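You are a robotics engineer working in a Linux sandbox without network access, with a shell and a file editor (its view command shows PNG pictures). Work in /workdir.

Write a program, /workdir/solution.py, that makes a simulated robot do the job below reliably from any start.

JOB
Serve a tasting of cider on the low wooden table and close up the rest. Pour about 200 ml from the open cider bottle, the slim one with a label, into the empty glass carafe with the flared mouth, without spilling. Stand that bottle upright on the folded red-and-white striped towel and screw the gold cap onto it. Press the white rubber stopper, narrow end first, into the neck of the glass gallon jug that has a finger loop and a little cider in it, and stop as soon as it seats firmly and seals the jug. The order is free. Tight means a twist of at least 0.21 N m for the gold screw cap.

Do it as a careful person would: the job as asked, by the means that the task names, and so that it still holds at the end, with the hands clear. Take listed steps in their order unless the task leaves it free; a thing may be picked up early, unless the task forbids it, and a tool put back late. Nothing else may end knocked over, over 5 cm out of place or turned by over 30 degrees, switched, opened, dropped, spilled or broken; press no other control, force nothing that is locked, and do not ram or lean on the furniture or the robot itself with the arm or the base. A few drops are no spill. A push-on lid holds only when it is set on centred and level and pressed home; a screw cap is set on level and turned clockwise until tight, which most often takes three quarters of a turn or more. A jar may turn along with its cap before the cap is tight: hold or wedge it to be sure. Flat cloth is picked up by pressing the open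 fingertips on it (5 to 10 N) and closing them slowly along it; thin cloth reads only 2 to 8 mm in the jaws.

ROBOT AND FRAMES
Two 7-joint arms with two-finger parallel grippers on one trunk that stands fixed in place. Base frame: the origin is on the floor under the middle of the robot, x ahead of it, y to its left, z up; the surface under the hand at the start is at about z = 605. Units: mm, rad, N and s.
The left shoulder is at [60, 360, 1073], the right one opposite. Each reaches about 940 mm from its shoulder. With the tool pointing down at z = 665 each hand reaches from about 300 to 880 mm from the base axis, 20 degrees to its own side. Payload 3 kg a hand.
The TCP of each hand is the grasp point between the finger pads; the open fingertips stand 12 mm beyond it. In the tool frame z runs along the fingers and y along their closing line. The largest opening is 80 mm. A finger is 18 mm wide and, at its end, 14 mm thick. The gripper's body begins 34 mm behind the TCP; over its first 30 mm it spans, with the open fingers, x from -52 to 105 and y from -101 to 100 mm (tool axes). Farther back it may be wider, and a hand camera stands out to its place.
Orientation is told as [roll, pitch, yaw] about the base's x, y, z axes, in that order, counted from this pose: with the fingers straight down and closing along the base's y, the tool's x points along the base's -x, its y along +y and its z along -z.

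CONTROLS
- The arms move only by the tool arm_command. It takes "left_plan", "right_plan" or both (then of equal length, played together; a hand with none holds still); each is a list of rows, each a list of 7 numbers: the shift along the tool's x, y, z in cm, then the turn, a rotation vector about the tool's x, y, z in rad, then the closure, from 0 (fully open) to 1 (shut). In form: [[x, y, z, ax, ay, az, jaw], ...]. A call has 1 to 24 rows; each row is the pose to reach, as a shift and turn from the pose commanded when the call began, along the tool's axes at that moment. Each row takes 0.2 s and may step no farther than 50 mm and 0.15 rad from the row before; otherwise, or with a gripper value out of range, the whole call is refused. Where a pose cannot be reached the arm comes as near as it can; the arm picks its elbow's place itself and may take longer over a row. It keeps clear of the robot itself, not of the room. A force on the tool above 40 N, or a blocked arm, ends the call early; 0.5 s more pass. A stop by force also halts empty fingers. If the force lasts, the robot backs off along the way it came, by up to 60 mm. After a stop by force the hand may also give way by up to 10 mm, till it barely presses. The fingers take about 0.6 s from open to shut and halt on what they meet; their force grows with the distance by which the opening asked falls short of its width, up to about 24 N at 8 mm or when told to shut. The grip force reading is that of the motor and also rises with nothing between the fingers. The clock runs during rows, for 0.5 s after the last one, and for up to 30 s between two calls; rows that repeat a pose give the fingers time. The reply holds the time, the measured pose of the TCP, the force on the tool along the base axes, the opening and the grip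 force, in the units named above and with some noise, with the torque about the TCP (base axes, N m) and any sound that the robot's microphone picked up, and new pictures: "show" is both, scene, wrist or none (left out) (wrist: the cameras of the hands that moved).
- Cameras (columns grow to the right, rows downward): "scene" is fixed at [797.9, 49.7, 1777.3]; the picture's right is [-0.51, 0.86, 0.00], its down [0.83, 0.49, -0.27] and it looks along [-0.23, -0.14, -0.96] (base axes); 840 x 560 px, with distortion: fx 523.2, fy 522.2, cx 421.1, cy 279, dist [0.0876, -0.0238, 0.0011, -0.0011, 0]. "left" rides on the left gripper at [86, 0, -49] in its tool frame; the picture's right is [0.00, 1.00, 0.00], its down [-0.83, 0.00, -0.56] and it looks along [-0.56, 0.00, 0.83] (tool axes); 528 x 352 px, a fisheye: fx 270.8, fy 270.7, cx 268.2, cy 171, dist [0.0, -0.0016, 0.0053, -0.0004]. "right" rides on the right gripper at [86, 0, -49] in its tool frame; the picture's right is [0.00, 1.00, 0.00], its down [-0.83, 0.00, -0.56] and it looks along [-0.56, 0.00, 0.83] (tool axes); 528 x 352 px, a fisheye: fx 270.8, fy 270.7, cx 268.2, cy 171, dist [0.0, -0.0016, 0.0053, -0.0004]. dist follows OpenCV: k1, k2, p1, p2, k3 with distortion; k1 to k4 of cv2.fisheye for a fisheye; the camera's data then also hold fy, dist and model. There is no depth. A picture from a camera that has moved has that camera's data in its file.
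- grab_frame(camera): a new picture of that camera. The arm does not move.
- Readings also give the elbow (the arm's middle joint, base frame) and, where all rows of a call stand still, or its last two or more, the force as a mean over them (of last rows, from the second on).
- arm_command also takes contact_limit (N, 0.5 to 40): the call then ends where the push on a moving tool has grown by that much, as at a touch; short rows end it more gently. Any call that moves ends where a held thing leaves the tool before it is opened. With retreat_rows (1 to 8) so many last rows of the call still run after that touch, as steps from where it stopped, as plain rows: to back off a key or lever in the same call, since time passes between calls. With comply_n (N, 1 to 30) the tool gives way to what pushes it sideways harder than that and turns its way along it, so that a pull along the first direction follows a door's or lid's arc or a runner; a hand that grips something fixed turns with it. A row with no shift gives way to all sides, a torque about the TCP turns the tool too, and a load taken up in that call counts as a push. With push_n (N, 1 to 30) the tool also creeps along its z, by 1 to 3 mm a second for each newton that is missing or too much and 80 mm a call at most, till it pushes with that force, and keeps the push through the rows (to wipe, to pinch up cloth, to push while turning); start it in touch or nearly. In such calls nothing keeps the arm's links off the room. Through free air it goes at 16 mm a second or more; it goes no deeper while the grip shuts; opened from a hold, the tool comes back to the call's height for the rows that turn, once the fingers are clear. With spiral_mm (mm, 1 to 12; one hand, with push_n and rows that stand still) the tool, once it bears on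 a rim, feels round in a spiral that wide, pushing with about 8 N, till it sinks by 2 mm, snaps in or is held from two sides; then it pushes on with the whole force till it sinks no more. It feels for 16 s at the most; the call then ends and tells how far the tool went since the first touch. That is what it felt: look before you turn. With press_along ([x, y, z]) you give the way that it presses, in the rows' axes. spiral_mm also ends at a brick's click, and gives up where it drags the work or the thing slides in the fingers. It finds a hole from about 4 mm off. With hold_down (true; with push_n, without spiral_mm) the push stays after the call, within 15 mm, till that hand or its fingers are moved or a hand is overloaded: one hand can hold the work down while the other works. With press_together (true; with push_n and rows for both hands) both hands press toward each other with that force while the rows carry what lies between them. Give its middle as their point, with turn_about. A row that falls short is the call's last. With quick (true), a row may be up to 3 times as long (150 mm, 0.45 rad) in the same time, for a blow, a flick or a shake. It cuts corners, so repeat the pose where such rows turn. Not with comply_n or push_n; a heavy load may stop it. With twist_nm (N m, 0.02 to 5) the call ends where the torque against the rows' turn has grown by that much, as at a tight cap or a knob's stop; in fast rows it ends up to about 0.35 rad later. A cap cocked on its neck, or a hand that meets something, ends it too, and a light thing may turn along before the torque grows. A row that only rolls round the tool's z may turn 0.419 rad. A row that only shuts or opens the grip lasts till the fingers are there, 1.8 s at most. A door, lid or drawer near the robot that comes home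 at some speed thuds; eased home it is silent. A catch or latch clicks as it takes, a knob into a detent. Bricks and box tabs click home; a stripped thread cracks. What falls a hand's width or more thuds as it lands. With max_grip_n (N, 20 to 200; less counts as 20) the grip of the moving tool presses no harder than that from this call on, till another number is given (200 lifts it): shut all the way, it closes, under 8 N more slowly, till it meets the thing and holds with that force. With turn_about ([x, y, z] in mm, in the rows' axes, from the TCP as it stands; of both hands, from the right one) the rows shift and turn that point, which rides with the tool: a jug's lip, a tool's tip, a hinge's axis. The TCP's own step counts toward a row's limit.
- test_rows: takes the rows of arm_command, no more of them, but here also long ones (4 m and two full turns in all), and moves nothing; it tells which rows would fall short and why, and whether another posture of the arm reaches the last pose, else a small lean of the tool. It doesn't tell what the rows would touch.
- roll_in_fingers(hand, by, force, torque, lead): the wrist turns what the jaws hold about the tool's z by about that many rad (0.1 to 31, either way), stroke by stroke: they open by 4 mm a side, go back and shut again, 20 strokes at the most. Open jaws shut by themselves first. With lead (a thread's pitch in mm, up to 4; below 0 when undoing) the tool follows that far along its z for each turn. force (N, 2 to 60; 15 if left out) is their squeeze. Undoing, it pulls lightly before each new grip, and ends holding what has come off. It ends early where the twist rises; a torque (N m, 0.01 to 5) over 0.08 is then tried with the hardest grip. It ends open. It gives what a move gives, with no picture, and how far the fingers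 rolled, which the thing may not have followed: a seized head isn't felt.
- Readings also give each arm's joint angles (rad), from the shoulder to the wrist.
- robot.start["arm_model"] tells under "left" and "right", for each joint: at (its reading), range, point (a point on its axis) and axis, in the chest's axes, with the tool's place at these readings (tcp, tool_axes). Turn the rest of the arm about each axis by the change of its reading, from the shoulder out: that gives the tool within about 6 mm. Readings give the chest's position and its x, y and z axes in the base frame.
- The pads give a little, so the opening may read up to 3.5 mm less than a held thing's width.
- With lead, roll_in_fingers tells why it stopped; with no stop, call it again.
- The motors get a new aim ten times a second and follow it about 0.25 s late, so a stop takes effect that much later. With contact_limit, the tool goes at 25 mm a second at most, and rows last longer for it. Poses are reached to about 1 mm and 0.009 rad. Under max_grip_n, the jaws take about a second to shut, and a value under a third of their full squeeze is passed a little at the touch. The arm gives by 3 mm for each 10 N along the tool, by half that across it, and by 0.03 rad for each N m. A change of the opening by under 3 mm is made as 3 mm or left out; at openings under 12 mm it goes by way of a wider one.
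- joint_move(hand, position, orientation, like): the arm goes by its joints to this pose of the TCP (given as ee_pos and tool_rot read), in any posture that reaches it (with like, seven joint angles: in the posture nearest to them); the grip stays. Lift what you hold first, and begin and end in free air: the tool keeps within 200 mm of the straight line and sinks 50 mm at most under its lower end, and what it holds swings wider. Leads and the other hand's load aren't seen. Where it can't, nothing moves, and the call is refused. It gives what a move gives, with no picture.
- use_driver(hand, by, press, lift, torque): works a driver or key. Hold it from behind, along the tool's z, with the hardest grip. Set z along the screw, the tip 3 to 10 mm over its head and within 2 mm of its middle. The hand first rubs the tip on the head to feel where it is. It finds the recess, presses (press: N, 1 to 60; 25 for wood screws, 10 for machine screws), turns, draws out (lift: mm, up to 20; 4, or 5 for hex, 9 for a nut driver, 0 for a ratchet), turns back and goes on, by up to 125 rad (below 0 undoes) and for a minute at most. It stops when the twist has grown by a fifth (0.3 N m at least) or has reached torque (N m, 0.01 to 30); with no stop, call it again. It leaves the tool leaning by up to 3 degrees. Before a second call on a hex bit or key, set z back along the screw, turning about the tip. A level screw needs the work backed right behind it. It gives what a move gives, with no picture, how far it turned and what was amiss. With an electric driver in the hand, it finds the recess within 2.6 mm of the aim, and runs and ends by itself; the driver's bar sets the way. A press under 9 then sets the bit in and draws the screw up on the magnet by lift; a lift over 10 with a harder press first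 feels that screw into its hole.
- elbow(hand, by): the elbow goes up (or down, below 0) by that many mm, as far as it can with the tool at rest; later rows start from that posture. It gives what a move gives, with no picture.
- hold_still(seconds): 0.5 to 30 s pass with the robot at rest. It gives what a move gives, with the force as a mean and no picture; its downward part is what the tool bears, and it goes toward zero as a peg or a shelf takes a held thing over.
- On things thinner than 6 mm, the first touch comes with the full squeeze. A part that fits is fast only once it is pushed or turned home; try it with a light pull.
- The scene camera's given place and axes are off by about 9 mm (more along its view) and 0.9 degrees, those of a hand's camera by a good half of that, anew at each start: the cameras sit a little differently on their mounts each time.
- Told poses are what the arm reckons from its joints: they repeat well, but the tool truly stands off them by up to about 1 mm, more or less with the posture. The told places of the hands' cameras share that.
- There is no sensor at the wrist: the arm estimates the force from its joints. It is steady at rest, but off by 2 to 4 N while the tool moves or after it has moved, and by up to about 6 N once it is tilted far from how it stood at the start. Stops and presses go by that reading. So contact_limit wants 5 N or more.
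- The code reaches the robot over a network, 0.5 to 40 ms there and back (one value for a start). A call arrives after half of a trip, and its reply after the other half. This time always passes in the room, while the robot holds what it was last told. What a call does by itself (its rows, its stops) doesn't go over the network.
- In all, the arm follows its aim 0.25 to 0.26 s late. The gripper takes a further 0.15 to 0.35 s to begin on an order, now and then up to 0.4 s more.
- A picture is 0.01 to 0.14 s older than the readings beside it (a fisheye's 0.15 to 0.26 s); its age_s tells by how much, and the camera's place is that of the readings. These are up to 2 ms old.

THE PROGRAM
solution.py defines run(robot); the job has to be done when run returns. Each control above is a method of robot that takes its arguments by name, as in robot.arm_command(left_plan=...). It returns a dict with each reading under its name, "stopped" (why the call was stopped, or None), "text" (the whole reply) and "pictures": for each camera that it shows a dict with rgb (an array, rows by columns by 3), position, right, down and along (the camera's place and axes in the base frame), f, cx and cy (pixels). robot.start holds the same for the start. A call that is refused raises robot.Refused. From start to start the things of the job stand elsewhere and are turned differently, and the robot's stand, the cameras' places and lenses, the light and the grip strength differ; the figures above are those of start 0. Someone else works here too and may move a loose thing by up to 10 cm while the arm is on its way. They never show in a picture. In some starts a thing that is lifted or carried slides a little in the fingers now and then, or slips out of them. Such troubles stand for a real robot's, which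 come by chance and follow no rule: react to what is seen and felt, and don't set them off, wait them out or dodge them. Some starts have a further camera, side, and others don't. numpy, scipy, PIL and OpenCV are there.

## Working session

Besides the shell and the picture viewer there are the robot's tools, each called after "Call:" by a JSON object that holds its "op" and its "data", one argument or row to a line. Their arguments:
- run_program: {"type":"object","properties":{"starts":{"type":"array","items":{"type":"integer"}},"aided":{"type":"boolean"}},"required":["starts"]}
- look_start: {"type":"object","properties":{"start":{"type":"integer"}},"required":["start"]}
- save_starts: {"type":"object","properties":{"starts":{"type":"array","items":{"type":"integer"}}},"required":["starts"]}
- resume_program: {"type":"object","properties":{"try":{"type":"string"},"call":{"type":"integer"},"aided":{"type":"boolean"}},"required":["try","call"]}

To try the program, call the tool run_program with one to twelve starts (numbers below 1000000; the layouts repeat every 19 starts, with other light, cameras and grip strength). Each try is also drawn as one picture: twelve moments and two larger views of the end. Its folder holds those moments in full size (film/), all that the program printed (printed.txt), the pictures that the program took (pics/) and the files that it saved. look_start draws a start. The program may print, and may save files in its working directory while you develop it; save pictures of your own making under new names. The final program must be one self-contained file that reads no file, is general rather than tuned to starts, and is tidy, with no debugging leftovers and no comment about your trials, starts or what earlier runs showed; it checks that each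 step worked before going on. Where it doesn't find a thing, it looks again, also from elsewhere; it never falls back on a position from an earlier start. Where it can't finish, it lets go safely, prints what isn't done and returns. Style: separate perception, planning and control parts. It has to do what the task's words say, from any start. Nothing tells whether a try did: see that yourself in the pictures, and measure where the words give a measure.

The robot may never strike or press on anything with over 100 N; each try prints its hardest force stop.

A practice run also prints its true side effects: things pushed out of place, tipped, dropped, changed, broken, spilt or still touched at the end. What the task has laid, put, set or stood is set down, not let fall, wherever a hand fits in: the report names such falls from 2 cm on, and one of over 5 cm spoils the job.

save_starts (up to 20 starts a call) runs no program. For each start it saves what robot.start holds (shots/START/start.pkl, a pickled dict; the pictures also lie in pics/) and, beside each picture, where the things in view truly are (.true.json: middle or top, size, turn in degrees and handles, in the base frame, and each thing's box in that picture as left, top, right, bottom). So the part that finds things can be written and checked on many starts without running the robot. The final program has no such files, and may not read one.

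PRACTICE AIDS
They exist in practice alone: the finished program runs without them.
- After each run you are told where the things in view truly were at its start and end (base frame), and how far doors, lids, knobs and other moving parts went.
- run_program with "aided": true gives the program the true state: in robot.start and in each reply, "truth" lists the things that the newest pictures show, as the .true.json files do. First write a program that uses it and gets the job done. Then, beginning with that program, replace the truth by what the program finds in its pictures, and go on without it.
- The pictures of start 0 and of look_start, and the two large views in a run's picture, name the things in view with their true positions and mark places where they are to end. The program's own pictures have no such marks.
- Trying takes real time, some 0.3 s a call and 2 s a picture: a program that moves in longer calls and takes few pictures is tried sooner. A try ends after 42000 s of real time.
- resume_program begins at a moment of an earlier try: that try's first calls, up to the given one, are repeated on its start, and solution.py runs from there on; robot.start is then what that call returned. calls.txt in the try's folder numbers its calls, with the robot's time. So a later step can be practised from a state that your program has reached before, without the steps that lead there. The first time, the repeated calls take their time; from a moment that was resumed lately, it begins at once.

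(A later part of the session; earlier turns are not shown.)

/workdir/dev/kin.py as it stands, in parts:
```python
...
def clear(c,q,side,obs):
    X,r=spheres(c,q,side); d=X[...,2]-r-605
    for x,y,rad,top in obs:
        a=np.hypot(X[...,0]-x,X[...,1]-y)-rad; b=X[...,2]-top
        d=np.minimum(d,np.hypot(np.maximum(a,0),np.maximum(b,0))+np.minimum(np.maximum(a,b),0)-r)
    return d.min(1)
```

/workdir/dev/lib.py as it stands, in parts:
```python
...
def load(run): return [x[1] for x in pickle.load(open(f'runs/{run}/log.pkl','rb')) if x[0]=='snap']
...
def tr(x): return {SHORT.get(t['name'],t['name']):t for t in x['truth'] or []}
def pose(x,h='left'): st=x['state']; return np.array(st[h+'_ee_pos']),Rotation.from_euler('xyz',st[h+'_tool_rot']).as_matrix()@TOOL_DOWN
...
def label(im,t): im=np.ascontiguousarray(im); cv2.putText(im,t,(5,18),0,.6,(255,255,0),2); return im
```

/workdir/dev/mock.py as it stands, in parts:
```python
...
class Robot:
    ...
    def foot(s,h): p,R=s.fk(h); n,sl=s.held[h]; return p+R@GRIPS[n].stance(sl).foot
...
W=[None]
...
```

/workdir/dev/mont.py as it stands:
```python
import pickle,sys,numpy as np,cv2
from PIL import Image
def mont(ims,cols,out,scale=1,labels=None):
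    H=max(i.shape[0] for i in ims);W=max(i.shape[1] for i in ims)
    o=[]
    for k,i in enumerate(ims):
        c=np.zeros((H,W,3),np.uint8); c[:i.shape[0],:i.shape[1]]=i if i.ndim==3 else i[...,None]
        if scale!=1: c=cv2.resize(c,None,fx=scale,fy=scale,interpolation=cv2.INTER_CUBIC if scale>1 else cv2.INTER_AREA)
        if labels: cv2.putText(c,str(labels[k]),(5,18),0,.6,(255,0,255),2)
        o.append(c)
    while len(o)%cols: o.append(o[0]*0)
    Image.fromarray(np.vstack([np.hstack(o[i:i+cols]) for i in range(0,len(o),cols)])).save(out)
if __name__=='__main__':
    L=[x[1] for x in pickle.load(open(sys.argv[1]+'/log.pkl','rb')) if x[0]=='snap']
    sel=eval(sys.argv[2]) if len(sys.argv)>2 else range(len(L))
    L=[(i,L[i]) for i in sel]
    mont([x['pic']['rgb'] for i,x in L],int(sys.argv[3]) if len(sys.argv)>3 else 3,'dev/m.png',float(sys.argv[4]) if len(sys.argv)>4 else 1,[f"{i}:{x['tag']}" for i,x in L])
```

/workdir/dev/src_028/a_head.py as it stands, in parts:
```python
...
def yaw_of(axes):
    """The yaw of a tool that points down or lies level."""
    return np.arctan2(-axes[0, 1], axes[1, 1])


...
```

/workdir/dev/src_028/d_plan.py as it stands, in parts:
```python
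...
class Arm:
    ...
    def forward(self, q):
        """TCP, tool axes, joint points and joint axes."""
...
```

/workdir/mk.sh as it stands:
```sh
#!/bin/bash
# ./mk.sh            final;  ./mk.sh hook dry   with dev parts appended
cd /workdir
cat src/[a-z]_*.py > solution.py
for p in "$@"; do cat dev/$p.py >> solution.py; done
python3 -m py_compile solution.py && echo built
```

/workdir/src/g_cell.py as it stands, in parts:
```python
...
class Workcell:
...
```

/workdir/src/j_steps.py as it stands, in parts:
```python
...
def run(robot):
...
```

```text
start 215: the program ran to its end; ended at 423 s after 304 calls; force stops 0; side effects: none; picture: runs/030_start215/film.png
truly, at the start (base frame, mm): dry cider bottle middle [522.0, -32.0, 745.0], turned 92.0 degrees; carafe middle [564.0, -144.0, 730.0], turned -74.0 degrees; folded tea towel middle [595.0, 116.0, 613.0], turned 173.0 degrees; gallon jug with bung middle [549.0, -337.0, 757.0], turned -170.0 degrees
truly, at the end (base frame, mm): dry cider bottle middle [595.0, 117.0, 758.0], turned 42.0 degrees; carafe middle [564.0, -144.0, 730.0], turned -74.0 degrees; folded tea towel middle [595.0, 116.0, 611.0], turned 173.0 degrees; gallon jug with bung middle [549.0, -337.0, 757.0], turned -170.0 degrees; rubber bung middle [549.0, -337.0, 914.0], turned 61.0 degrees; gold screw cap middle [595.0, 117.0, 893.0], turned 30.0 degrees
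ed for HEARD None [426.2 135.3 734.9] [426.6 131.1 886.3] {'fingers rolled': 4.59, 'strokes': 4}
[ 390.4 #277] screw_tight  cpu 0.0
[ 390.4 #277] cap_bottle  cpu 5.9
[ 390.4 #278] TRUE cap [427. 130. 887.] -> [426. 132. 880.] tilt 0 [872.0, 888.0] tcp [426. 135. 735.] [427. 131. 886.] view<check_hold<regroup
[ 390.4 #278] take_bottle  cpu 0.0
[ 397.0 #283] TRUE cap [426. 132. 880.] -> [426. 131. 930.] tilt 0 [922.0, 938.0] tcp [426. 135. 785.] [ 557. -345. 1124.] view<check_hold<lift<lift_off<ready_to_carry
[ 397.0 #284] bottle_slide 2.0 cpu 0.0
[ 398.1 #286] plan_standing (10, array([22.93]), array([0.47])) cpu 0.1
[ 400.8 #288] TRUE cap [426. 131. 930.] -> [594. 117. 948.] tilt 0 [939.0, 956.0] tcp [596. 120. 802.] [ 557. -345. 1124.] view<check_hold<carry_bottle<stand_on_towel
[ 401.8 #290] confirm ('towel', array([594., 112.]), np.float32(0.73)) cpu 0.1
[ 408.0 #292] arm_command glide<lower<lower_bottle<stand_on_towel STOP stopped in row 8 (left hand): the force on the tool changed by as much as was asked; the c HEARD None [596.8 119.4 751.3] [ 557.1 -345.2 1123.7] {}
[ 409.3 #293] arm_command glide<lower<lower_bottle<stand_on_towel STOP stopped in row 4 (left hand): the force on the tool changed by as much as was asked; the c HEARD None [596.9 119.8 751.2] [ 557.  -345.2 1123.7] {}
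[ 409.3 #293] lower (True, array([596.9, 119.8, 751.2])) cpu 0.0
[ 409.3 #294] TRUE cap [594. 117. 948.] -> [595. 117. 897.] tilt 0 [889.0, 905.0] tcp [597. 120. 751.] [ 557. -345. 1124.] view<check_hold<lower_bottle<stand_on_towel
[ 409.3 #294] lower_bottle  cpu 0.0
[ 411.1 #295] leave [596.9 119.8 751.3] [-0.6  3.5  2.6] 80.1
[ 413.4 #296] leave [604.3 133.8 742. ] [-1.7  4.1  1.9] 80.1
[ 414.9 #297] leave [605.2 134.1 761.4] [-3.1  4.9  1.2] 80.1
[ 416.6 #298] leave [626.2 171.1 770.5] [-1.5  3.8  2.7] 80.1
[ 419.1 #299] leave [ 626.   172.  1000.7] [-0.8  5.  -2.2] 80.1
[ 419.1 #299] leave_bottle  cpu 0.0
[ 423.2 #303] TRUE bottle [595. 117. 762.] -> [595. 117. 758.] tilt 0 [618.0, 898.0] tcp [ 557.  345. 1124.] [ 557. -345. 1124.] view<review<stand_on_towel
[ 423.2 #303] TRUE cap [595. 117. 897.] -> [595. 117. 893.] tilt 0 [885.0, 901.0] tcp [ 557.  345. 1124.] [ 557. -345. 1124.] view<review<stand_on_towel
[ 423.2 #304] confirm ('bottle', array([596.46, 115.44]), np.float64(1.11)) cpu 0.0
[ 423.2 #304] confirm ('towel', array([594., 116.]), np.float32(0.86)) cpu 0.1
[ 423.2 #304] stand_on_towel  cpu 0.8
[ 423.2 #304] empty_hands  cpu 0.0
[ 423.2 #304] END peak MB 376

start 216: the program ran to its end; ended at 338 s after 225 calls; force stops 0; side effects: none; picture: runs/030_start216/film.png
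truly, at the start (base frame, mm): dry cider bottle middle [528.0, 143.0, 745.0], turned -116.0 degrees; carafe middle [544.0, 9.0, 730.0], turned 29.0 degrees; folded tea towel middle [808.0, 183.0, 613.0], turned 18.0 degrees; gallon jug with bung middle [399.0, -299.0, 757.0], turned -69.0 degrees
truly, at the end (base frame, mm): dry cider bottle middle [806.0, 182.0, 758.0], turned -65.0 degrees; carafe middle [544.0, 9.0, 730.0], turned 29.0 degrees; folded tea towel middle [808.0, 183.0, 611.0], turned 18.0 degrees; gallon jug with bung middle [399.0, -299.0, 757.0], turned -69.0 degrees; rubber bung middle [399.0, -299.0, 914.0], turned 60.0 degrees; gold screw cap middle [806.0, 182.0, 893.0], turned -1.0 degrees
asked for HEARD None [514.5 134.9 734.9] [515.7 132.1 887. ] {'fingers rolled': 4.782, 'strokes': 4}
[ 302.5 #197] screw_tight  cpu 0.0
[ 302.5 #197] cap_bottle  cpu 3.2
[ 302.5 #198] TRUE cap [516. 132. 883.] -> [516. 132. 880.] tilt 0 [872.0, 888.0] tcp [514. 135. 735.] [516. 132. 887.] view<check_hold<regroup
[ 302.5 #198] take_bottle  cpu 0.0
[ 309.5 #203] TRUE cap [516. 132. 880.] -> [516. 132. 930.] tilt 0 [922.0, 939.0] tcp [515. 135. 785.] [ 557. -344. 1124.] view<check_hold<lift<lift_off<ready_to_carry
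[ 309.5 #204] bottle_slide -1.0 cpu 0.0
[ 310.6 #206] plan_standing (6, array([27.6]), array([0.51])) cpu 0.1
[ 314.5 #208] TRUE cap [516. 132. 930.] -> [806. 181. 947.] tilt 0 [939.0, 955.0] tcp [803. 184. 802.] [ 557. -344. 1124.] view<check_hold<carry_bottle<stand_on_towel
[ 315.6 #210] confirm ('towel', array([810., 180.]), np.float32(0.46)) cpu 0.1
[ 321.9 #212] arm_command glide<lower<lower_bottle<stand_on_towel STOP stopped in row 8 (left hand): the force on the tool changed by as much as was asked; the c HEARD None [803.8 183.8 751.1] [ 557.  -344.4 1123.4] {}
[ 323.1 #213] arm_command glide<lower<lower_bottle<stand_on_towel STOP stopped in row 4 (left hand): the force on the tool changed by as much as was asked; the c HEARD None [803.8 184.1 751.1] [ 557.1 -344.4 1123.4] {}
[ 323.1 #213] lower (True, array([803.8, 184.1, 751.1])) cpu 0.0
[ 323.1 #214] TRUE cap [806. 181. 947.] -> [806. 181. 897.] tilt 0 [889.0, 905.0] tcp [804. 184. 751.] [ 557. -344. 1123.] view<check_hold<lower_bottle<stand_on_towel
[ 323.1 #214] lower_bottle  cpu 0.0
[ 324.7 #215] leave [803.3 184.2 751.1] [ 0.9 -0.1 -1.5] 80.1
[ 327.0 #216] leave [796.7 197.2 742.5] [ 0.9 -1.6 -0.8] 80.1
[ 328.5 #217] leave [795.4 198.2 760.9] [ 0.4 -0.3 -3.3] 80.1
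[ 330.2 #218] leave [773.6 236.  770.8] [-0.6 -1.8 -0.6] 80.1
[ 332.8 #219] leave [773.4 237.  999.4] [ 1.4 -0.9 -0.7] 80.1
[ 332.8 #219] leave_bottle  cpu 0.0
[ 338.3 #224] TRUE bottle [806. 182. 762.] -> [806. 182. 758.] tilt 0 [618.0, 898.0] tcp [ 557.  345. 1124.] [ 557. -344. 1124.] view<review<stand_on_towel
[ 338.3 #224] TRUE cap [806. 181. 897.] -> [806. 182. 893.] tilt 0 [885.0, 901.0] tcp [ 557.  345. 1124.] [ 557. -344. 1124.] view<review<stand_on_towel
[ 338.3 #225] confirm ('bottle', array([803.82, 179.73]), np.float64(1.02)) cpu 0.0
[ 338.3 #225] confirm ('towel', array([810., 184.]), np.float32(0.62)) cpu 0.1
[ 338.3 #225] stand_on_towel  cpu 1.0
[ 338.3 #225] empty_hands  cpu 0.0
[ 338.3 #225] END peak MB 376

start 217: the program ran to its end; ended at 363 s after 249 calls; force stops 0; side effects: none; picture: runs/030_start217/film.png
truly, at the start (base frame, mm): dry cider bottle middle [524.0, 179.0, 745.0], turned 33.0 degrees; carafe middle [654.0, -63.0, 730.0], turned 6.0 degrees; folded tea towel middle [775.0, 272.0, 613.0], turned 170.0 degrees; gallon jug with bung middle [719.0, -329.0, 757.0], turned -4.0 degrees
truly, at the end (base frame, mm): dry cider bottle middle [773.0, 274.0, 758.0], turned 83.0 degrees; carafe middle [654.0, -63.0, 730.0], turned 6.0 degrees; folded tea towel middle [775.0, 272.0, 611.0], turned 170.0 degrees; gallon jug with bung middle [719.0, -329.0, 757.0], turned -4.0 degrees; rubber bung middle [719.0, -329.0, 914.0], turned 0.0 degrees; gold screw cap middle [773.0, 274.0, 893.0], turned 124.0 degrees
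sked for HEARD None [514.3 135.6 735.8] [514.8 133.4 886.5] {'fingers rolled': 4.433, 'strokes': 4}
[ 327.5 #221] screw_tight  cpu 0.0
[ 327.5 #221] cap_bottle  cpu 3.7
[ 327.5 #222] TRUE cap [514. 134. 883.] -> [514. 134. 880.] tilt 0 [872.0, 888.0] tcp [514. 136. 736.] [515. 133. 886.] view<check_hold<regroup
[ 327.5 #222] take_bottle  cpu 0.0
[ 334.4 #227] TRUE cap [514. 134. 880.] -> [514. 134. 929.] tilt 0 [921.0, 937.0] tcp [514. 136. 785.] [ 557. -344. 1124.] view<check_hold<lift<lift_off<ready_to_carry
[ 334.4 #228] bottle_slide -1.0 cpu 0.0
[ 335.5 #230] plan_standing (7, array([27.62]), array([0.58])) cpu 0.1
[ 339.6 #232] TRUE cap [514. 134. 929.] -> [773. 273. 946.] tilt 0 [938.0, 954.0] tcp [772. 276. 801.] [ 557. -344. 1124.] view<check_hold<carry_bottle<stand_on_towel
[ 340.6 #234] confirm ('towel', array([770., 268.]), np.float32(0.66)) cpu 0.1
[ 346.8 #236] arm_command glide<lower<lower_bottle<stand_on_towel STOP stopped in row 7 (left hand): the force on the tool changed by as much as was asked; the c HEARD None [772.5 275.8 752.7] [ 556.8 -344.4 1123.7] {}
[ 348.1 #237] arm_command glide<lower<lower_bottle<stand_on_towel STOP stopped in row 4 (left hand): the force on the tool changed by as much as was asked; the c HEARD None [772.2 275.9 752.6] [ 556.8 -344.5 1123.7] {}
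[ 348.1 #237] lower (True, array([772.2, 275.9, 752.6])) cpu 0.0
[ 348.1 #238] TRUE cap [773. 273. 946.] -> [773. 274. 897.] tilt 0 [889.0, 905.0] tcp [772. 276. 753.] [ 557. -344. 1124.] view<check_hold<lower_bottle<stand_on_towel
[ 348.1 #238] lower_bottle  cpu 0.0
[ 349.6 #239] leave [772.  275.7 753.2] [-1.4  1.7 -0.9] 80.0
[ 351.9 #240] leave [764.2 289.7 742.6] [-1.8 -0.3 -1.6] 80.0
[ 353.4 #241] leave [764.1 289.8 762.6] [-1.5 -0.2 -1.7] 80.0
[ 355.1 #242] leave [742.8 327.7 772.7] [-2.6 -0.6 -0.9] 80.0
[ 357.6 #243] leave [742.4 327.8 999.9] [-2.5  1.7 -2.5] 80.0
[ 357.6 #243] leave_bottle  cpu 0.0
[ 363.2 #248] TRUE bottle [773. 274. 762.] -> [773. 274. 758.] tilt 0 [618.0, 898.0] tcp [ 557.  345. 1124.] [ 557. -344. 1124.] view<review<stand_on_towel
[ 363.2 #248] TRUE cap [773. 274. 897.] -> [773. 274. 893.] tilt 0 [885.0, 901.0] tcp [ 557.  345. 1124.] [ 557. -344. 1124.] view<review<stand_on_towel
[ 363.2 #249] confirm ('bottle', array([774.45, 272.33]), np.float64(0.98)) cpu 0.0
[ 363.2 #249] confirm ('towel', array([774., 272.]), np.float32(0.87)) cpu 0.1
[ 363.2 #249] stand_on_towel  cpu 0.9
[ 363.2 #249] empty_hands  cpu 0.0
[ 363.2 #249] END peak MB 376

start 218: the program ran to its end; ended at 346 s after 227 calls; force stops 0; side effects: none; picture: runs/030_start218/film.png
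truly, at the start (base frame, mm): dry cider bottle middle [406.0, 62.0, 745.0], turned 168.0 degrees; carafe middle [655.0, -104.0, 730.0], turned -38.0 degrees; folded tea towel middle [778.0, 193.0, 613.0], turned -170.0 degrees; gallon jug with bung middle [620.0, -404.0, 757.0], turned 75.0 degrees
truly, at the end (base frame, mm): dry cider bottle middle [779.0, 196.0, 758.0], turned -107.0 degrees; carafe middle [655.0, -104.0, 730.0], turned -38.0 degrees; folded tea towel middle [778.0, 193.0, 611.0], turned -170.0 degrees; gallon jug with bung middle [620.0, -404.0, 757.0], turned 75.0 degrees; rubber bung middle [620.0, -404.0, 914.0], turned 30.0 degrees; gold screw cap middle [779.0, 196.0, 893.0], turned 107.0 degrees
asked for HEARD None [558.3  89.4 735.5] [559.2  86.7 886. ] {'fingers rolled': 4.451, 'strokes': 4}
[ 311.1 #200] screw_tight  cpu 0.0
[ 311.1 #200] cap_bottle  cpu 2.9
[ 311.1 #201] TRUE cap [559.  87. 883.] -> [559.  87. 880.] tilt 0 [872.0, 888.0] tcp [558.  90. 736.] [559.  87. 886.] view<check_hold<regroup
[ 311.1 #201] take_bottle  cpu 0.0
[ 317.1 #205] TRUE cap [559.  87. 880.] -> [560.  86. 930.] tilt 0 [922.0, 938.0] tcp [558.  89. 785.] [ 558. -344. 1123.] view<check_hold<lift<lift_off<ready_to_carry
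[ 317.1 #206] bottle_slide 0.5 cpu 0.0
[ 318.3 #208] plan_standing (7, array([26.08]), array([0.54])) cpu 0.1
[ 321.8 #210] TRUE cap [560.  86. 930.] -> [777. 194. 946.] tilt 0 [938.0, 954.0] tcp [775. 196. 802.] [ 558. -344. 1123.] view<check_hold<carry_bottle<stand_on_towel
[ 322.9 #212] confirm ('towel', array([774., 188.]), np.float32(0.79)) cpu 0.1
[ 329.1 #214] arm_command glide<lower<lower_bottle<stand_on_towel STOP stopped in row 8 (left hand): the force on the tool changed by as much as was asked; the c HEARD None [775.2 195.9 751.9] [ 557.9 -343.8 1123.3] {}
[ 330.4 #215] arm_command glide<lower<lower_bottle<stand_on_towel STOP stopped in row 4 (left hand): the force on the tool changed by as much as was asked; the c HEARD None [775.  196.2 751.9] [ 558.  -343.8 1123.3] {}
[ 330.4 #215] lower (True, array([775. , 196.2, 751.9])) cpu 0.0
[ 330.4 #216] TRUE cap [777. 194. 946.] -> [776. 193. 897.] tilt 0 [889.0, 905.0] tcp [775. 196. 752.] [ 558. -344. 1123.] view<check_hold<lower_bottle<stand_on_towel
[ 330.4 #216] lower_bottle  cpu 0.0
[ 332.0 #217] leave [775.2 196.1 752.2] [ 0.7 -1.7 -3.8] 80.0
[ 334.3 #218] leave [764.6 208.2 742.5] [ 0.8 -1.4 -2. ] 80.0
[ 335.9 #219] leave [764.3 208.5 761.9] [-0.1 -0.7 -4.4] 80.0
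[ 337.6 #220] leave [736.3 242.2 772.8] [ 1.3 -1.4 -2. ] 80.0
[ 340.1 #221] leave [736.  242.3 999.5] [ 0.9 -1.2 -4.3] 80.0
[ 340.1 #221] leave_bottle  cpu 0.0
[ 346.1 #226] TRUE bottle [776. 194. 762.] -> [779. 196. 758.] tilt 0 [618.0, 898.0] tcp [ 557.  345. 1124.] [ 558. -344. 1123.] view<review<stand_on_towel
[ 346.1 #226] TRUE cap [776. 193. 897.] -> [779. 196. 893.] tilt 0 [885.0, 901.0] tcp [ 557.  345. 1124.] [ 558. -344. 1123.] view<review<stand_on_towel
[ 346.1 #227] confirm ('bottle', array([779.4 , 195.99]), np.float64(1.01)) cpu 0.0
[ 346.1 #227] confirm ('towel', array([778., 192.]), np.float32(0.94)) cpu 0.1
[ 346.1 #227] stand_on_towel  cpu 0.8
[ 346.1 #227] empty_hands  cpu 0.0
[ 346.1 #227] END peak MB 376

start 219: the program ran to its end; ended at 354 s after 242 calls; force stops 0; side effects: none; picture: runs/030_start219/film.png
truly, at the start (base frame, mm): dry cider bottle middle [468.0, 199.0, 745.0], turned -60.0 degrees; carafe middle [572.0, 57.0, 730.0], turned 96.0 degrees; folded tea towel middle [786.0, 260.0, 613.0], turned 78.0 degrees; gallon jug with bung middle [614.0, -291.0, 757.0], turned -117.0 degrees
truly, at the end (base frame, mm): dry cider bottle middle [786.0, 264.0, 758.0], turned -11.0 degrees; carafe middle [572.0, 57.0, 730.0], turned 96.0 degrees; folded tea towel middle [786.0, 260.0, 611.0], turned 78.0 degrees; gallon jug with bung middle [614.0, -291.0, 757.0], turned -117.0 degrees; rubber bung middle [614.0, -291.0, 914.0], turned 51.0 degrees; gold screw cap middle [786.0, 264.0, 893.0], turned 146.0 degrees
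sked for HEARD None [560.6 224.9 735. ] [561.7 223.3 886.7] {'fingers rolled': 4.468, 'strokes': 4}
[ 319.0 #215] screw_tight  cpu 0.0
[ 319.0 #215] cap_bottle  cpu 5.5
[ 319.0 #216] TRUE cap [562. 223. 883.] -> [562. 223. 880.] tilt 0 [872.0, 888.0] tcp [561. 225. 735.] [562. 223. 887.] view<check_hold<regroup
[ 319.0 #216] take_bottle  cpu 0.0
[ 326.6 #221] TRUE cap [562. 223. 880.] -> [562. 223. 930.] tilt 0 [922.0, 938.0] tcp [560. 225. 785.] [ 558. -344. 1124.] view<check_hold<lift<lift_off<ready_to_carry
[ 326.6 #222] bottle_slide -1.0 cpu 0.0
[ 327.6 #224] plan_standing (7, array([25.41]), array([0.47])) cpu 0.1
[ 331.1 #226] TRUE cap [562. 223. 930.] -> [786. 263. 947.] tilt 0 [939.0, 955.0] tcp [784. 265. 802.] [ 558. -344. 1124.] view<check_hold<carry_bottle<stand_on_towel
[ 332.2 #228] confirm ('towel', array([786., 256.]), np.float32(0.44)) cpu 0.1
[ 338.5 #230] arm_command glide<lower<lower_bottle<stand_on_towel STOP stopped in row 9 (left hand): the force on the tool changed by as much as was asked; the c HEARD None [784.5 265.  751.1] [ 558.1 -344.  1123.5] {}
[ 339.8 #231] arm_command glide<lower<lower_bottle<stand_on_towel STOP stopped in row 4 (left hand): the force on the tool changed by as much as was asked; the c HEARD None [784.5 264.9 751.2] [ 558.  -344.1 1123.5] {}
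[ 339.8 #231] lower (True, array([784.5, 264.9, 751.2])) cpu 0.0
[ 339.8 #232] TRUE cap [786. 263. 947.] -> [786. 263. 897.] tilt 0 [889.0, 905.0] tcp [784. 265. 751.] [ 558. -344. 1124.] view<check_hold<lower_bottle<stand_on_towel
[ 339.8 #232] lower_bottle  cpu 0.0
[ 341.1 #233] leave [784.4 265.3 751.4] [ 2.3  3.4 -0.1] 80.0
[ 343.4 #234] leave [779.1 278.8 742.2] [1.7 1.4 0.2] 80.0
[ 344.9 #235] leave [778.8 280.  761. ] [ 2.2  1.8 -4.4] 80.0
[ 346.6 #236] leave [764.  321.7 771. ] [ 0.9 -0.4 -2.2] 80.0
[ 349.1 #237] leave [ 763.8  322.5 1000.3] [ 2.1  0.2 -1.5] 80.0
[ 349.1 #237] leave_bottle  cpu 0.0
[ 353.5 #241] TRUE bottle [786. 263. 762.] -> [786. 264. 758.] tilt 0 [618.0, 898.0] tcp [ 557.  345. 1124.] [ 558. -344. 1124.] view<review<stand_on_towel
[ 353.5 #241] TRUE cap [786. 263. 897.] -> [786. 264. 893.] tilt 0 [885.0, 901.0] tcp [ 557.  345. 1124.] [ 558. -344. 1124.] view<review<stand_on_towel
[ 353.5 #242] confirm ('bottle', array([786.8 , 263.45]), np.float64(0.95)) cpu 0.0
[ 353.5 #242] confirm ('towel', array([786., 260.]), np.float32(0.68)) cpu 0.1
[ 353.5 #242] stand_on_towel  cpu 1.0
[ 353.5 #242] empty_hands  cpu 0.0
[ 353.5 #242] END peak MB 376
```

```bash
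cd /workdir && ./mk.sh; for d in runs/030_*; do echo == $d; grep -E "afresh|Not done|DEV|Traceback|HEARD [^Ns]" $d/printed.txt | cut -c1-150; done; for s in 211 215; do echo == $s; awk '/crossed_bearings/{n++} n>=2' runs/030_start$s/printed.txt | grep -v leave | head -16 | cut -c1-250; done
```

```text
built
== runs/030_start200
== runs/030_start210
[ 240.7 #169] DEV shallow grip
== runs/030_start211
== runs/030_start212
== runs/030_start213
Starting afresh: the towel is not where it was.
== runs/030_start214
[ 245.2 #171] DEV shallow grip
== runs/030_start215
Starting afresh: there is no place to cap the bottle.
Starting afresh: there is no place to cap the bottle.
== runs/030_start216
[ 234.7 #167] DEV shallow grip
== runs/030_start217
Starting afresh: the bottle did not stay in place.
== runs/030_start218
== runs/030_start219
[ 251.2 #183] DEV shallow grip
== runs/030_start300
[ 242.8 #170] DEV shallow grip
== 211
[ 276.0 #199] crossed_bearings (array([560.8 , 131.55]), np.float64(1.49)) cpu 0.0
[ 283.7 #205] arm_command glide<set_on_mouth<cap_bottle STOP stopped in row 11 (right hand): the force on the tool changed by as much as was asked; the HEARD None [561.8 135.2 735.3] [560.8 132.  899.9] {}
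[ 289.1 #207] arm_command feel_for_mouth<set_on_mouth<cap_bottle STOP stopped in row 5 (right hand): it sank and bears again, or is held from two sides; the com HEARD None [561.9 135.2 735.3] [561.1 131.3 894.3] {}
[ 289.1 #208] slide_of_closure ('cap', np.float64(-4.3)) cpu 0.0
[ 289.1 #208] set_on_mouth  cpu 0.7
[ 292.9 #212] centre_on_cap  cpu 0.0
[ 356.4 #215] roll_in_fingers screw_tight<cap_bottle STOP the twist at the wrist rose to the torque asked for HEARD None [561.7 135.6 735.2] [560.1 132.1 886.4] {'fingers rolled': 1.815, 'strokes': 3}
[ 357.9 #216] screw_tight  cpu 0.1
[ 357.9 #216] cap_bottle  cpu 5.0
[ 357.9 #217] TRUE cap [559. 133. 889.] -> [561. 133. 880.] tilt 0 [872.0, 888.0] tcp [562. 136. 735.] [560. 132. 886.] view<check_hold<regroup
[ 357.9 #217] take_bottle  cpu 0.0
[ 366.5 #223] TRUE cap [561. 133. 880.] -> [560. 132. 929.] tilt 0 [921.0, 938.0] tcp [561. 135. 784.] [ 558. -345. 1124.] view<check_hold<lift<lift_off<ready_to_carry
[ 366.5 #224] bottle_slide 12.5 cpu 0.0
[ 367.6 #226] plan_standing (6, array([26.57]), array([0.53])) cpu 0.1
[ 371.3 #228] TRUE cap [560. 132. 929.] -> [798. 233. 947.] tilt 0 [939.0, 955.0] tcp [796. 236. 802.] [ 557. -345. 1124.] view<check_hold<carry_bottle<stand_on_towel
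[ 372.3 #230] confirm ('towel', array([794., 220.]), np.float32(0.2)) cpu 0.1
== 215
[ 348.3 #264] crossed_bearings (array([425.57, 130.14]), np.float64(1.77)) cpu 0.0
[ 355.9 #270] arm_command glide<set_on_mouth<cap_bottle STOP stopped in row 12 (right hand): the force on the tool changed by as much as was asked; the HEARD None [426.3 135.2 735.1] [425.8 130.6 899. ] {}
[ 359.4 #272] arm_command feel_for_mouth<set_on_mouth<cap_bottle STOP stopped in row 5 (right hand): it sank and bears again, or is held from two sides; the com HEARD None [426.3 135.2 735.1] [427.2 130.4 892.9] {}
[ 359.4 #273] set_on_mouth  cpu 0.5
[ 361.7 #275] centre_on_cap  cpu 0.0
[ 388.9 #276] roll_in_fingers screw_tight<cap_bottle STOP the twist at the wrist rose to the torque asked for HEARD None [426.2 135.3 734.9] [426.6 131.1 886.3] {'fingers rolled': 4.59, 'strokes': 4}
[ 390.4 #277] screw_tight  cpu 0.0
[ 390.4 #277] cap_bottle  cpu 5.9
[ 390.4 #278] TRUE cap [427. 130. 887.] -> [426. 132. 880.] tilt 0 [872.0, 888.0] tcp [426. 135. 735.] [427. 131. 886.] view<check_hold<regroup
[ 390.4 #278] take_bottle  cpu 0.0
[ 397.0 #283] TRUE cap [426. 132. 880.] -> [426. 131. 930.] tilt 0 [922.0, 938.0] tcp [426. 135. 785.] [ 557. -345. 1124.] view<check_hold<lift<lift_off<ready_to_carry
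[ 397.0 #284] bottle_slide 2.0 cpu 0.0
[ 398.1 #286] plan_standing (10, array([22.93]), array([0.47])) cpu 0.1
[ 400.8 #288] TRUE cap [426. 131. 930.] -> [594. 117. 948.] tilt 0 [939.0, 956.0] tcp [596. 120. 802.] [ 557. -345. 1124.] view<check_hold<carry_bottle<stand_on_towel
[ 401.8 #290] confirm ('towel', array([594., 112.]), np.float32(0.73)) cpu 0.1
[ 408.0 #292] arm_command glide<lower<lower_bottle<stand_on_towel STOP stopped in row 8 (left hand): the force on the tool changed by as much as was asked; the c HEARD None [596.8 119.4 751.3] [ 557.1 -345.2 1123.7] {}
```

```bash
cd /workdir && grep -B4 -A3 "afresh" runs/030_start217/printed.txt | cut -c1-200; grep -E "plan_standing|plan_pour|afresh|take_hold|lower \(" runs/030_start215/printed.txt | cut -c1-160; cat > dev/z12.py <<'EOF'
from lib import *
ims=[]
for r,ns in(('030_start211',(206,208)),('030_start215',(271,273))):
    for x in load(r):
        if x['n'] in ns:
            t=tr(x); print(r,x['n'],pose(x,'right')[0],{k:(t[k]['centre'],t[k]['tilt'],t[k]['foot_top_z']) for k in('cap','bottle')},x['state']['right_wrist_force'],x['state'].get('the right tool went since the first touch'))
            ims.append(label(cv2.resize(x['pic']['rgb'][190:352,170:370],None,fx=2,fy=2,interpolation=cv2.INTER_CUBIC),f"{r[-3:]} {x['n']}"))
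cv2.imwrite('pics/z12.png',np.hstack(ims)[...,::-1])
EOF
python3 dev/z12.py; for s in 210 214 216 219 300; do awk '/crossed_bearings/{n++} n>=2' runs/030_start$s/printed.txt | grep -E "set_on_mouth<|slide_of|centre_on|roll_in" | sed -E 's/STOP.*HEARD None \[[^]]*\]//' | cut -c1-130 | tail -4; done
```

```text
[  99.2 #58] TRUE carboy None -> [1017. -119.  819.] tilt 0 [605.0, 1033.0] tcp [ 557.  345. 1124.] [ 720. -329.  982.] view<review<find_rim<set_on_mouth<stopper_jug
[ 108.2 #64] seems_moved bottle cpu 0.0
[ 108.2 #64] !! set_on_mouth the bottle did not stay in place
[ 108.2 #64] !! stopper_jug the bottle did not stay in place
Starting afresh: the bottle did not stay in place.
[ 109.1 #66] plan_lookout (378, np.float64(0.0)) cpu 0.2
[ 113.5 #70] plan_lookout (375, np.float64(0.0)) cpu 0.2
[ 121.1 #76] locate ('bottle', array([524.75, 178.25])) cpu 0.5
[  89.3 #48] take_hold ('stopper', True, 38.7, 28.6, array([ 429.9, -130.9,  632.2])) cpu 0.0
[ 141.4 #93] plan_pour (32, array([7.71]), array([0.46])) cpu 0.9
[ 162.7 #111] take_hold ('bottle', True, 73.5, 28.9, array([521.5, -31.2, 735.4])) cpu 0.0
[ 165.5 #117] plan_pour (3, array([12.65]), array([0.53])) cpu 0.1
[ 214.7 #154] plan_standing (68, array([18.89]), array([0.52])) cpu 0.6
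Starting afresh: there is no place to cap the bottle.
[ 218.5 #158] plan_standing (11, array([18.89]), array([0.52])) cpu 0.5
[ 229.9 #163] lower (True, array([424.9, 179.8, 735.5])) cpu 0.0
[ 239.5 #169] plan_standing (250, array([29.6]), array([0.52])) cpu 0.7
[ 255.8 #185] take_hold ('bottle', True, 73.5, 29.5, array([425.5, 183.2, 734.6])) cpu 0.0
[ 258.7 #191] plan_standing (80, array([46.85]), array([0.5])) cpu 0.3
Starting afresh: there is no place to cap the bottle.
[ 262.0 #195] plan_standing (56, array([46.85]), array([0.55])) cpu 0.3
[ 271.3 #200] lower (True, array([427.9, 223.3, 734.9])) cpu 0.0
[ 281.1 #206] plan_standing (264, array([29.6]), array([0.56])) cpu 0.8
[ 299.3 #224] take_hold ('bottle', True, 73.5, 29.2, array([427.6, 222.7, 735. ])) cpu 0.0
[ 302.1 #230] plan_standing (92, array([46.85]), array([0.6])) cpu 0.3
[ 313.2 #235] lower (True, array([426.3, 134.7, 735.2])) cpu 0.0
[ 316.7 #238] take_hold ('bottle', True, 73.5, 28.9, array([426.3, 134.8, 735.1])) cpu 0.0
[ 333.6 #252] take_hold ('cap', True, 31.5, 28.9, array([450.4,  30.4, 619.1])) cpu 0.0
[ 398.1 #286] plan_standing (10, array([22.93]), array([0.47])) cpu 0.1
[ 409.3 #293] lower (True, array([596.9, 119.8, 751.2])) cpu 0.0
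030_start211 206 [560.8 132.  899.9] {'cap': ([558.0, 134.0, 893.0], 1, [885.0, 901.0]), 'bottle': ([561.0, 132.0, 745.0], 0, [605.0, 885.0])} [0.2, -0.1, 0.7] None
030_start211 208 [561.1 131.3 894.3] {'cap': ([559.0, 133.0, 889.0], 17, [875.0, 902.0]), 'bottle': ([561.0, 132.0, 745.0], 0, [605.0, 885.0])} [0.5, 0.3, 0.9] [-0.2, -1.0, -5.4]
030_start215 271 [425.8 130.6 899. ] {'cap': ([426.0, 130.0, 893.0], 0, [885.0, 901.0]), 'bottle': ([426.0, 132.0, 745.0], 0, [605.0, 885.0])} [-0.5, -2.3, 1.7] None
030_start215 273 [427.2 130.4 892.9] {'cap': ([427.0, 130.0, 887.0], 12, [875.0, 899.0]), 'bottle': ([426.0, 132.0, 745.0], 0, [605.0, 885.0])} [1.3, -0.8, 1.0] [0.8, -0.4, -6.1]
[ 270.1 #188] arm_command feel_for_mouth<set_on_mouth<cap_bottle  [558.9 132.2 893.6] {}
[ 270.1 #189] slide_of_closure ('cap', np.float64(4.7)) cpu 0.0
[ 273.8 #193] centre_on_cap  cpu 0.0
[ 311.4 #194] roll_in_fingers screw_tight<cap_bottle  [559.7 132.1 886.1] {'fingers rolled': 4.346, 'strokes': 5}
[ 277.2 #196] arm_command feel_for_mouth<set_on_mouth<cap_bottle  [559.4  87.7 892.7] {}
[ 277.2 #197] slide_of_closure ('cap', np.float64(4.2)) cpu 0.0
[ 281.5 #202] centre_on_cap  cpu 0.0
[ 309.7 #203] roll_in_fingers screw_tight<cap_bottle  [559.5  88.2 886.2] {'fingers rolled': 4.555, 'strokes': 4}
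[ 270.6 #192] arm_command feel_for_mouth<set_on_mouth<cap_bottle  [515.4 131.9 893.8] {}
[ 270.6 #193] slide_of_closure ('cap', np.float64(2.7)) cpu 0.0
[ 272.7 #195] centre_on_cap  cpu 0.0
[ 300.9 #196] roll_in_fingers screw_tight<cap_bottle  [515.7 132.1 887. ] {'fingers rolled': 4.782, 'strokes': 4}
[ 286.5 #208] arm_command feel_for_mouth<set_on_mouth<cap_bottle  [561.8 223.4 894.5] {}
[ 286.5 #209] slide_of_closure ('cap', np.float64(5.2)) cpu 0.0
[ 290.1 #213] centre_on_cap  cpu 0.0
[ 317.5 #214] roll_in_fingers screw_tight<cap_bottle  [561.7 223.3 886.7] {'fingers rolled': 4.468, 'strokes': 4}
[ 276.4 #195] arm_command feel_for_mouth<set_on_mouth<cap_bottle  [514.7 133.8 893.3] {}
[ 276.4 #196] slide_of_closure ('cap', np.float64(3.2)) cpu 0.0
[ 278.6 #198] centre_on_cap  cpu 0.0
[ 306.3 #199] roll_in_fingers screw_tight<cap_bottle  [515.1 133.3 886.5] {'fingers rolled': 4.643, 'strokes': 4}
```

View /workdir/pics/z12.png

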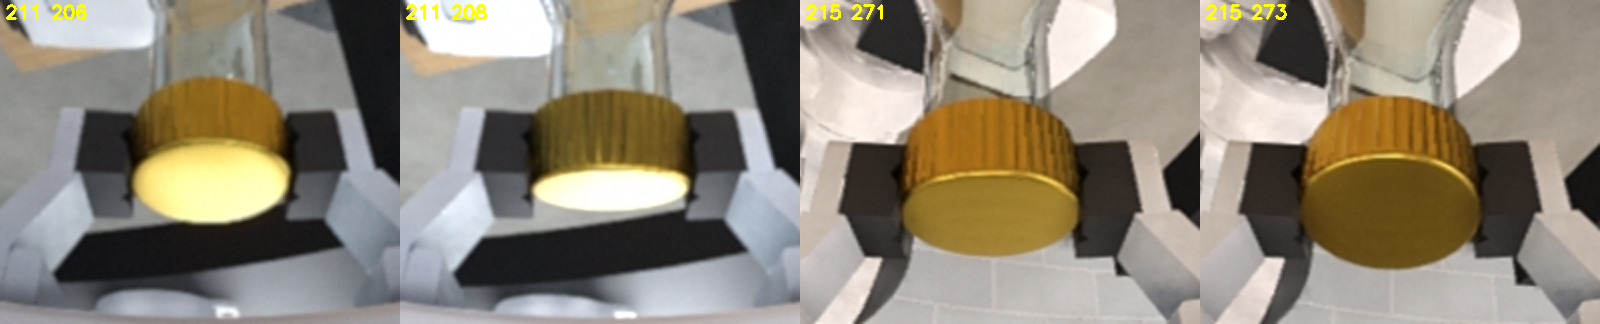

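```bash
cd /workdir && cat > dev/z13.py <<'EOF'
from mock import *
import lib,collections
_a=lib.access_for_capping
REC=[]
def a(cell,posture,foot):
    r=_a(cell,posture,foot); R=cell.rig.arms['left'].forward(posture)[1][0]
    REC.append((tuple(foot[:2].round().astype(int).tolist()),int(np.degrees(yaw_of(R)).round()),round(r,1),cell.rig.arms['left'].forward(posture)[2][0,3].round().tolist())); return r
lib.access_for_capping=a
_f=Workcell.free_spots
def f(self,*a):
    r=_f(self,*a); print('spots',r.astype(int).tolist()); return r
Workcell.free_spots=f
seed=int(sys.argv[1])
for k in range(3):
    r=W[0]=Robot(seed,''); lib.RANDOM=np.random.default_rng(k); REC.clear()
    if not k: print({k:v.round().tolist() for k,v in r.P.items()})
    run(r)
    d=collections.defaultdict(list)
    for s,y,v,e in REC: d[s].append((y,v))
    print(dict(d),REC[-1])
EOF
python3 dev/z13.py 6
```

```text
{'carboy': [968.0, -119.0], 'jug': [551.0, -337.0], 'carafe': [564.0, -144.0], 'bottle': [523.0, -33.0], 'towel': [594.0, 116.0], 'stopper': [430.0, -131.0], 'cap': [451.0, 28.0]}
The carafe holds about 187 ml.
spots [[470, 220], [560, 265], [515, 265], [650, -50], [695, -5], [470, 265], [740, 40], [650, 265], [695, -50], [740, 175], [740, -5], [695, 265], [740, 220], [695, -95]]
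Starting afresh: there is no place to cap the bottle.
spots [[650, -50], [695, -185], [695, -140], [695, -230], [695, -95], [695, -275], [695, -50], [740, -185], [740, -140], [695, -5], [740, -230], [740, -95], [740, -275], [740, -50]]
spots [[470, 220], [560, 265], [515, 265], [650, -50], [695, -5], [470, 265], [740, 40], [650, 265], [695, -50], [740, 175], [740, -5], [695, 265], [740, 220], [695, -95]]
{(470, 265): [(-100, 0.0), (-120, 0.0), (-140, 0.0), (-80, 0.0), (-60, 0.0), (-160, 0.0), (-40, 0.0), (180, 0.0), (160, 0.0), (140, 0.0), (-100, 0.0), (-80, 0.0), (-120, 0.0), (-60, 0.0), (-140, 0.0)], (515, 265): [(-120, 0.0), (-100, 0.0), (-80, 0.0), (-140, 0.0), (-60, 0.0), (-40, 0.0), (-160, 0.0), (-180, 0.0), (-100, 0.0), (-120, 0.0), (-80, 0.0), (-60, 0.0), (-40, 0.0), (-140, 0.0)], (470, 220): [(-140, 0.0), (-120, 0.0), (-160, 0.0), (-100, 0.0), (-80, 0.0), (-60, 0.0), (-40, 0.0)], (650, 265): [(-80, 0.0), (-100, 0.0), (-60, 0.0), (-40, 0.0), (-120, 0.0)], (695, 265): [(-80, 0.0), (-60, 0.0), (-40, 0.0), (-100, 0.0)], (695, -95): [(-80, np.float64(0.5)), (-80, np.float64(0.5))], (740, -5): [(-80, 1.0)]} ((740, -5), -80, 1.0, [369.0, 253.0, 1071.0])
The carafe holds about 187 ml.
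spots [[470, 220], [560, 265], [515, 265], [650, -50], [695, -5], [470, 265], [740, 40], [650, 265], [695, -50], [740, 175], [740, -5], [695, 265], [740, 220], [695, -95]]
Starting afresh: there is no place to cap the bottle.
spots [[650, -50], [695, -185], [695, -140], [695, -230], [695, -95], [695, -275], [695, -50], [740, -185], [740, -140], [695, -5], [740, -230], [740, -95], [740, -275], [740, -50]]
spots [[470, 220], [560, 265], [515, 265], [650, -50], [695, -5], [470, 265], [740, 40], [650, 265], [695, -50], [740, 175], [740, -5], [695, 265], [740, 220], [695, -95]]
{(470, 265): [(-100, 0.0), (-80, 0.0), (-120, 0.0), (-60, 0.0), (-140, 0.0), (-160, 0.0), (-40, 0.0), (180, 0.0), (160, 0.0), (140, 0.0), (100, 0.0), (120, 0.0), (-100, 0.0), (-80, 0.0), (-120, 0.0), (-140, 0.0), (-60, 0.0)], (515, 265): [(-120, 0.0), (-100, 0.0), (-80, 0.0), (-60, 0.0), (-140, 0.0), (-40, 0.0), (-160, 0.0), (-180, 0.0), (-100, 0.0), (-120, 0.0), (-80, 0.0), (-60, 0.0), (-40, 0.0), (-140, 0.0)], (470, 220): [(-160, 0.0), (-140, 0.0), (-120, 0.0), (-100, 0.0), (-80, 0.0), (-60, 0.0), (-40, 0.0)], (650, 265): [(-80, 0.0), (-100, 0.0), (-60, 0.0), (-40, 0.0), (-120, 0.0)], (695, 265): [(-80, 0.0), (-60, 0.0), (-40, 0.0), (-100, 0.0)], (695, -95): [(-80, np.float64(0.5)), (-80, np.float64(0.5))], (740, -5): [(-80, 1.0)]} ((740, -5), -80, 1.0, [370.0, 256.0, 1071.0])
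The carafe holds about 187 ml.
spots [[470, 220], [560, 265], [515, 265], [650, -50], [695, -5], [470, 265], [740, 40], [650, 265], [695, -50], [740, 175], [740, -5], [695, 265], [740, 220], [695, -95]]
{(515, 265): [(-60, 0.0), (-120, 0.0), (-80, 0.0), (-100, 0.0), (-40, 0.0), (-140, 0.0)], (470, 265): [(-80, 0.0), (-60, 0.0), (-100, 0.0), (-120, 0.0), (-140, 0.0), (-160, 0.0)], (470, 220): [(-140, 0.0), (-120, 0.0), (-100, 0.0), (-60, 0.0), (-80, 0.0), (-160, 0.0)], (695, 265): [(-60, 0.0), (-80, 0.0)], (740, 220): [(-60, 0.0), (-80, 0.0)], (740, -5): [(-80, 1.0)]} ((740, -5), -80, 1.0, [370.0, 258.0, 1071.0])
```

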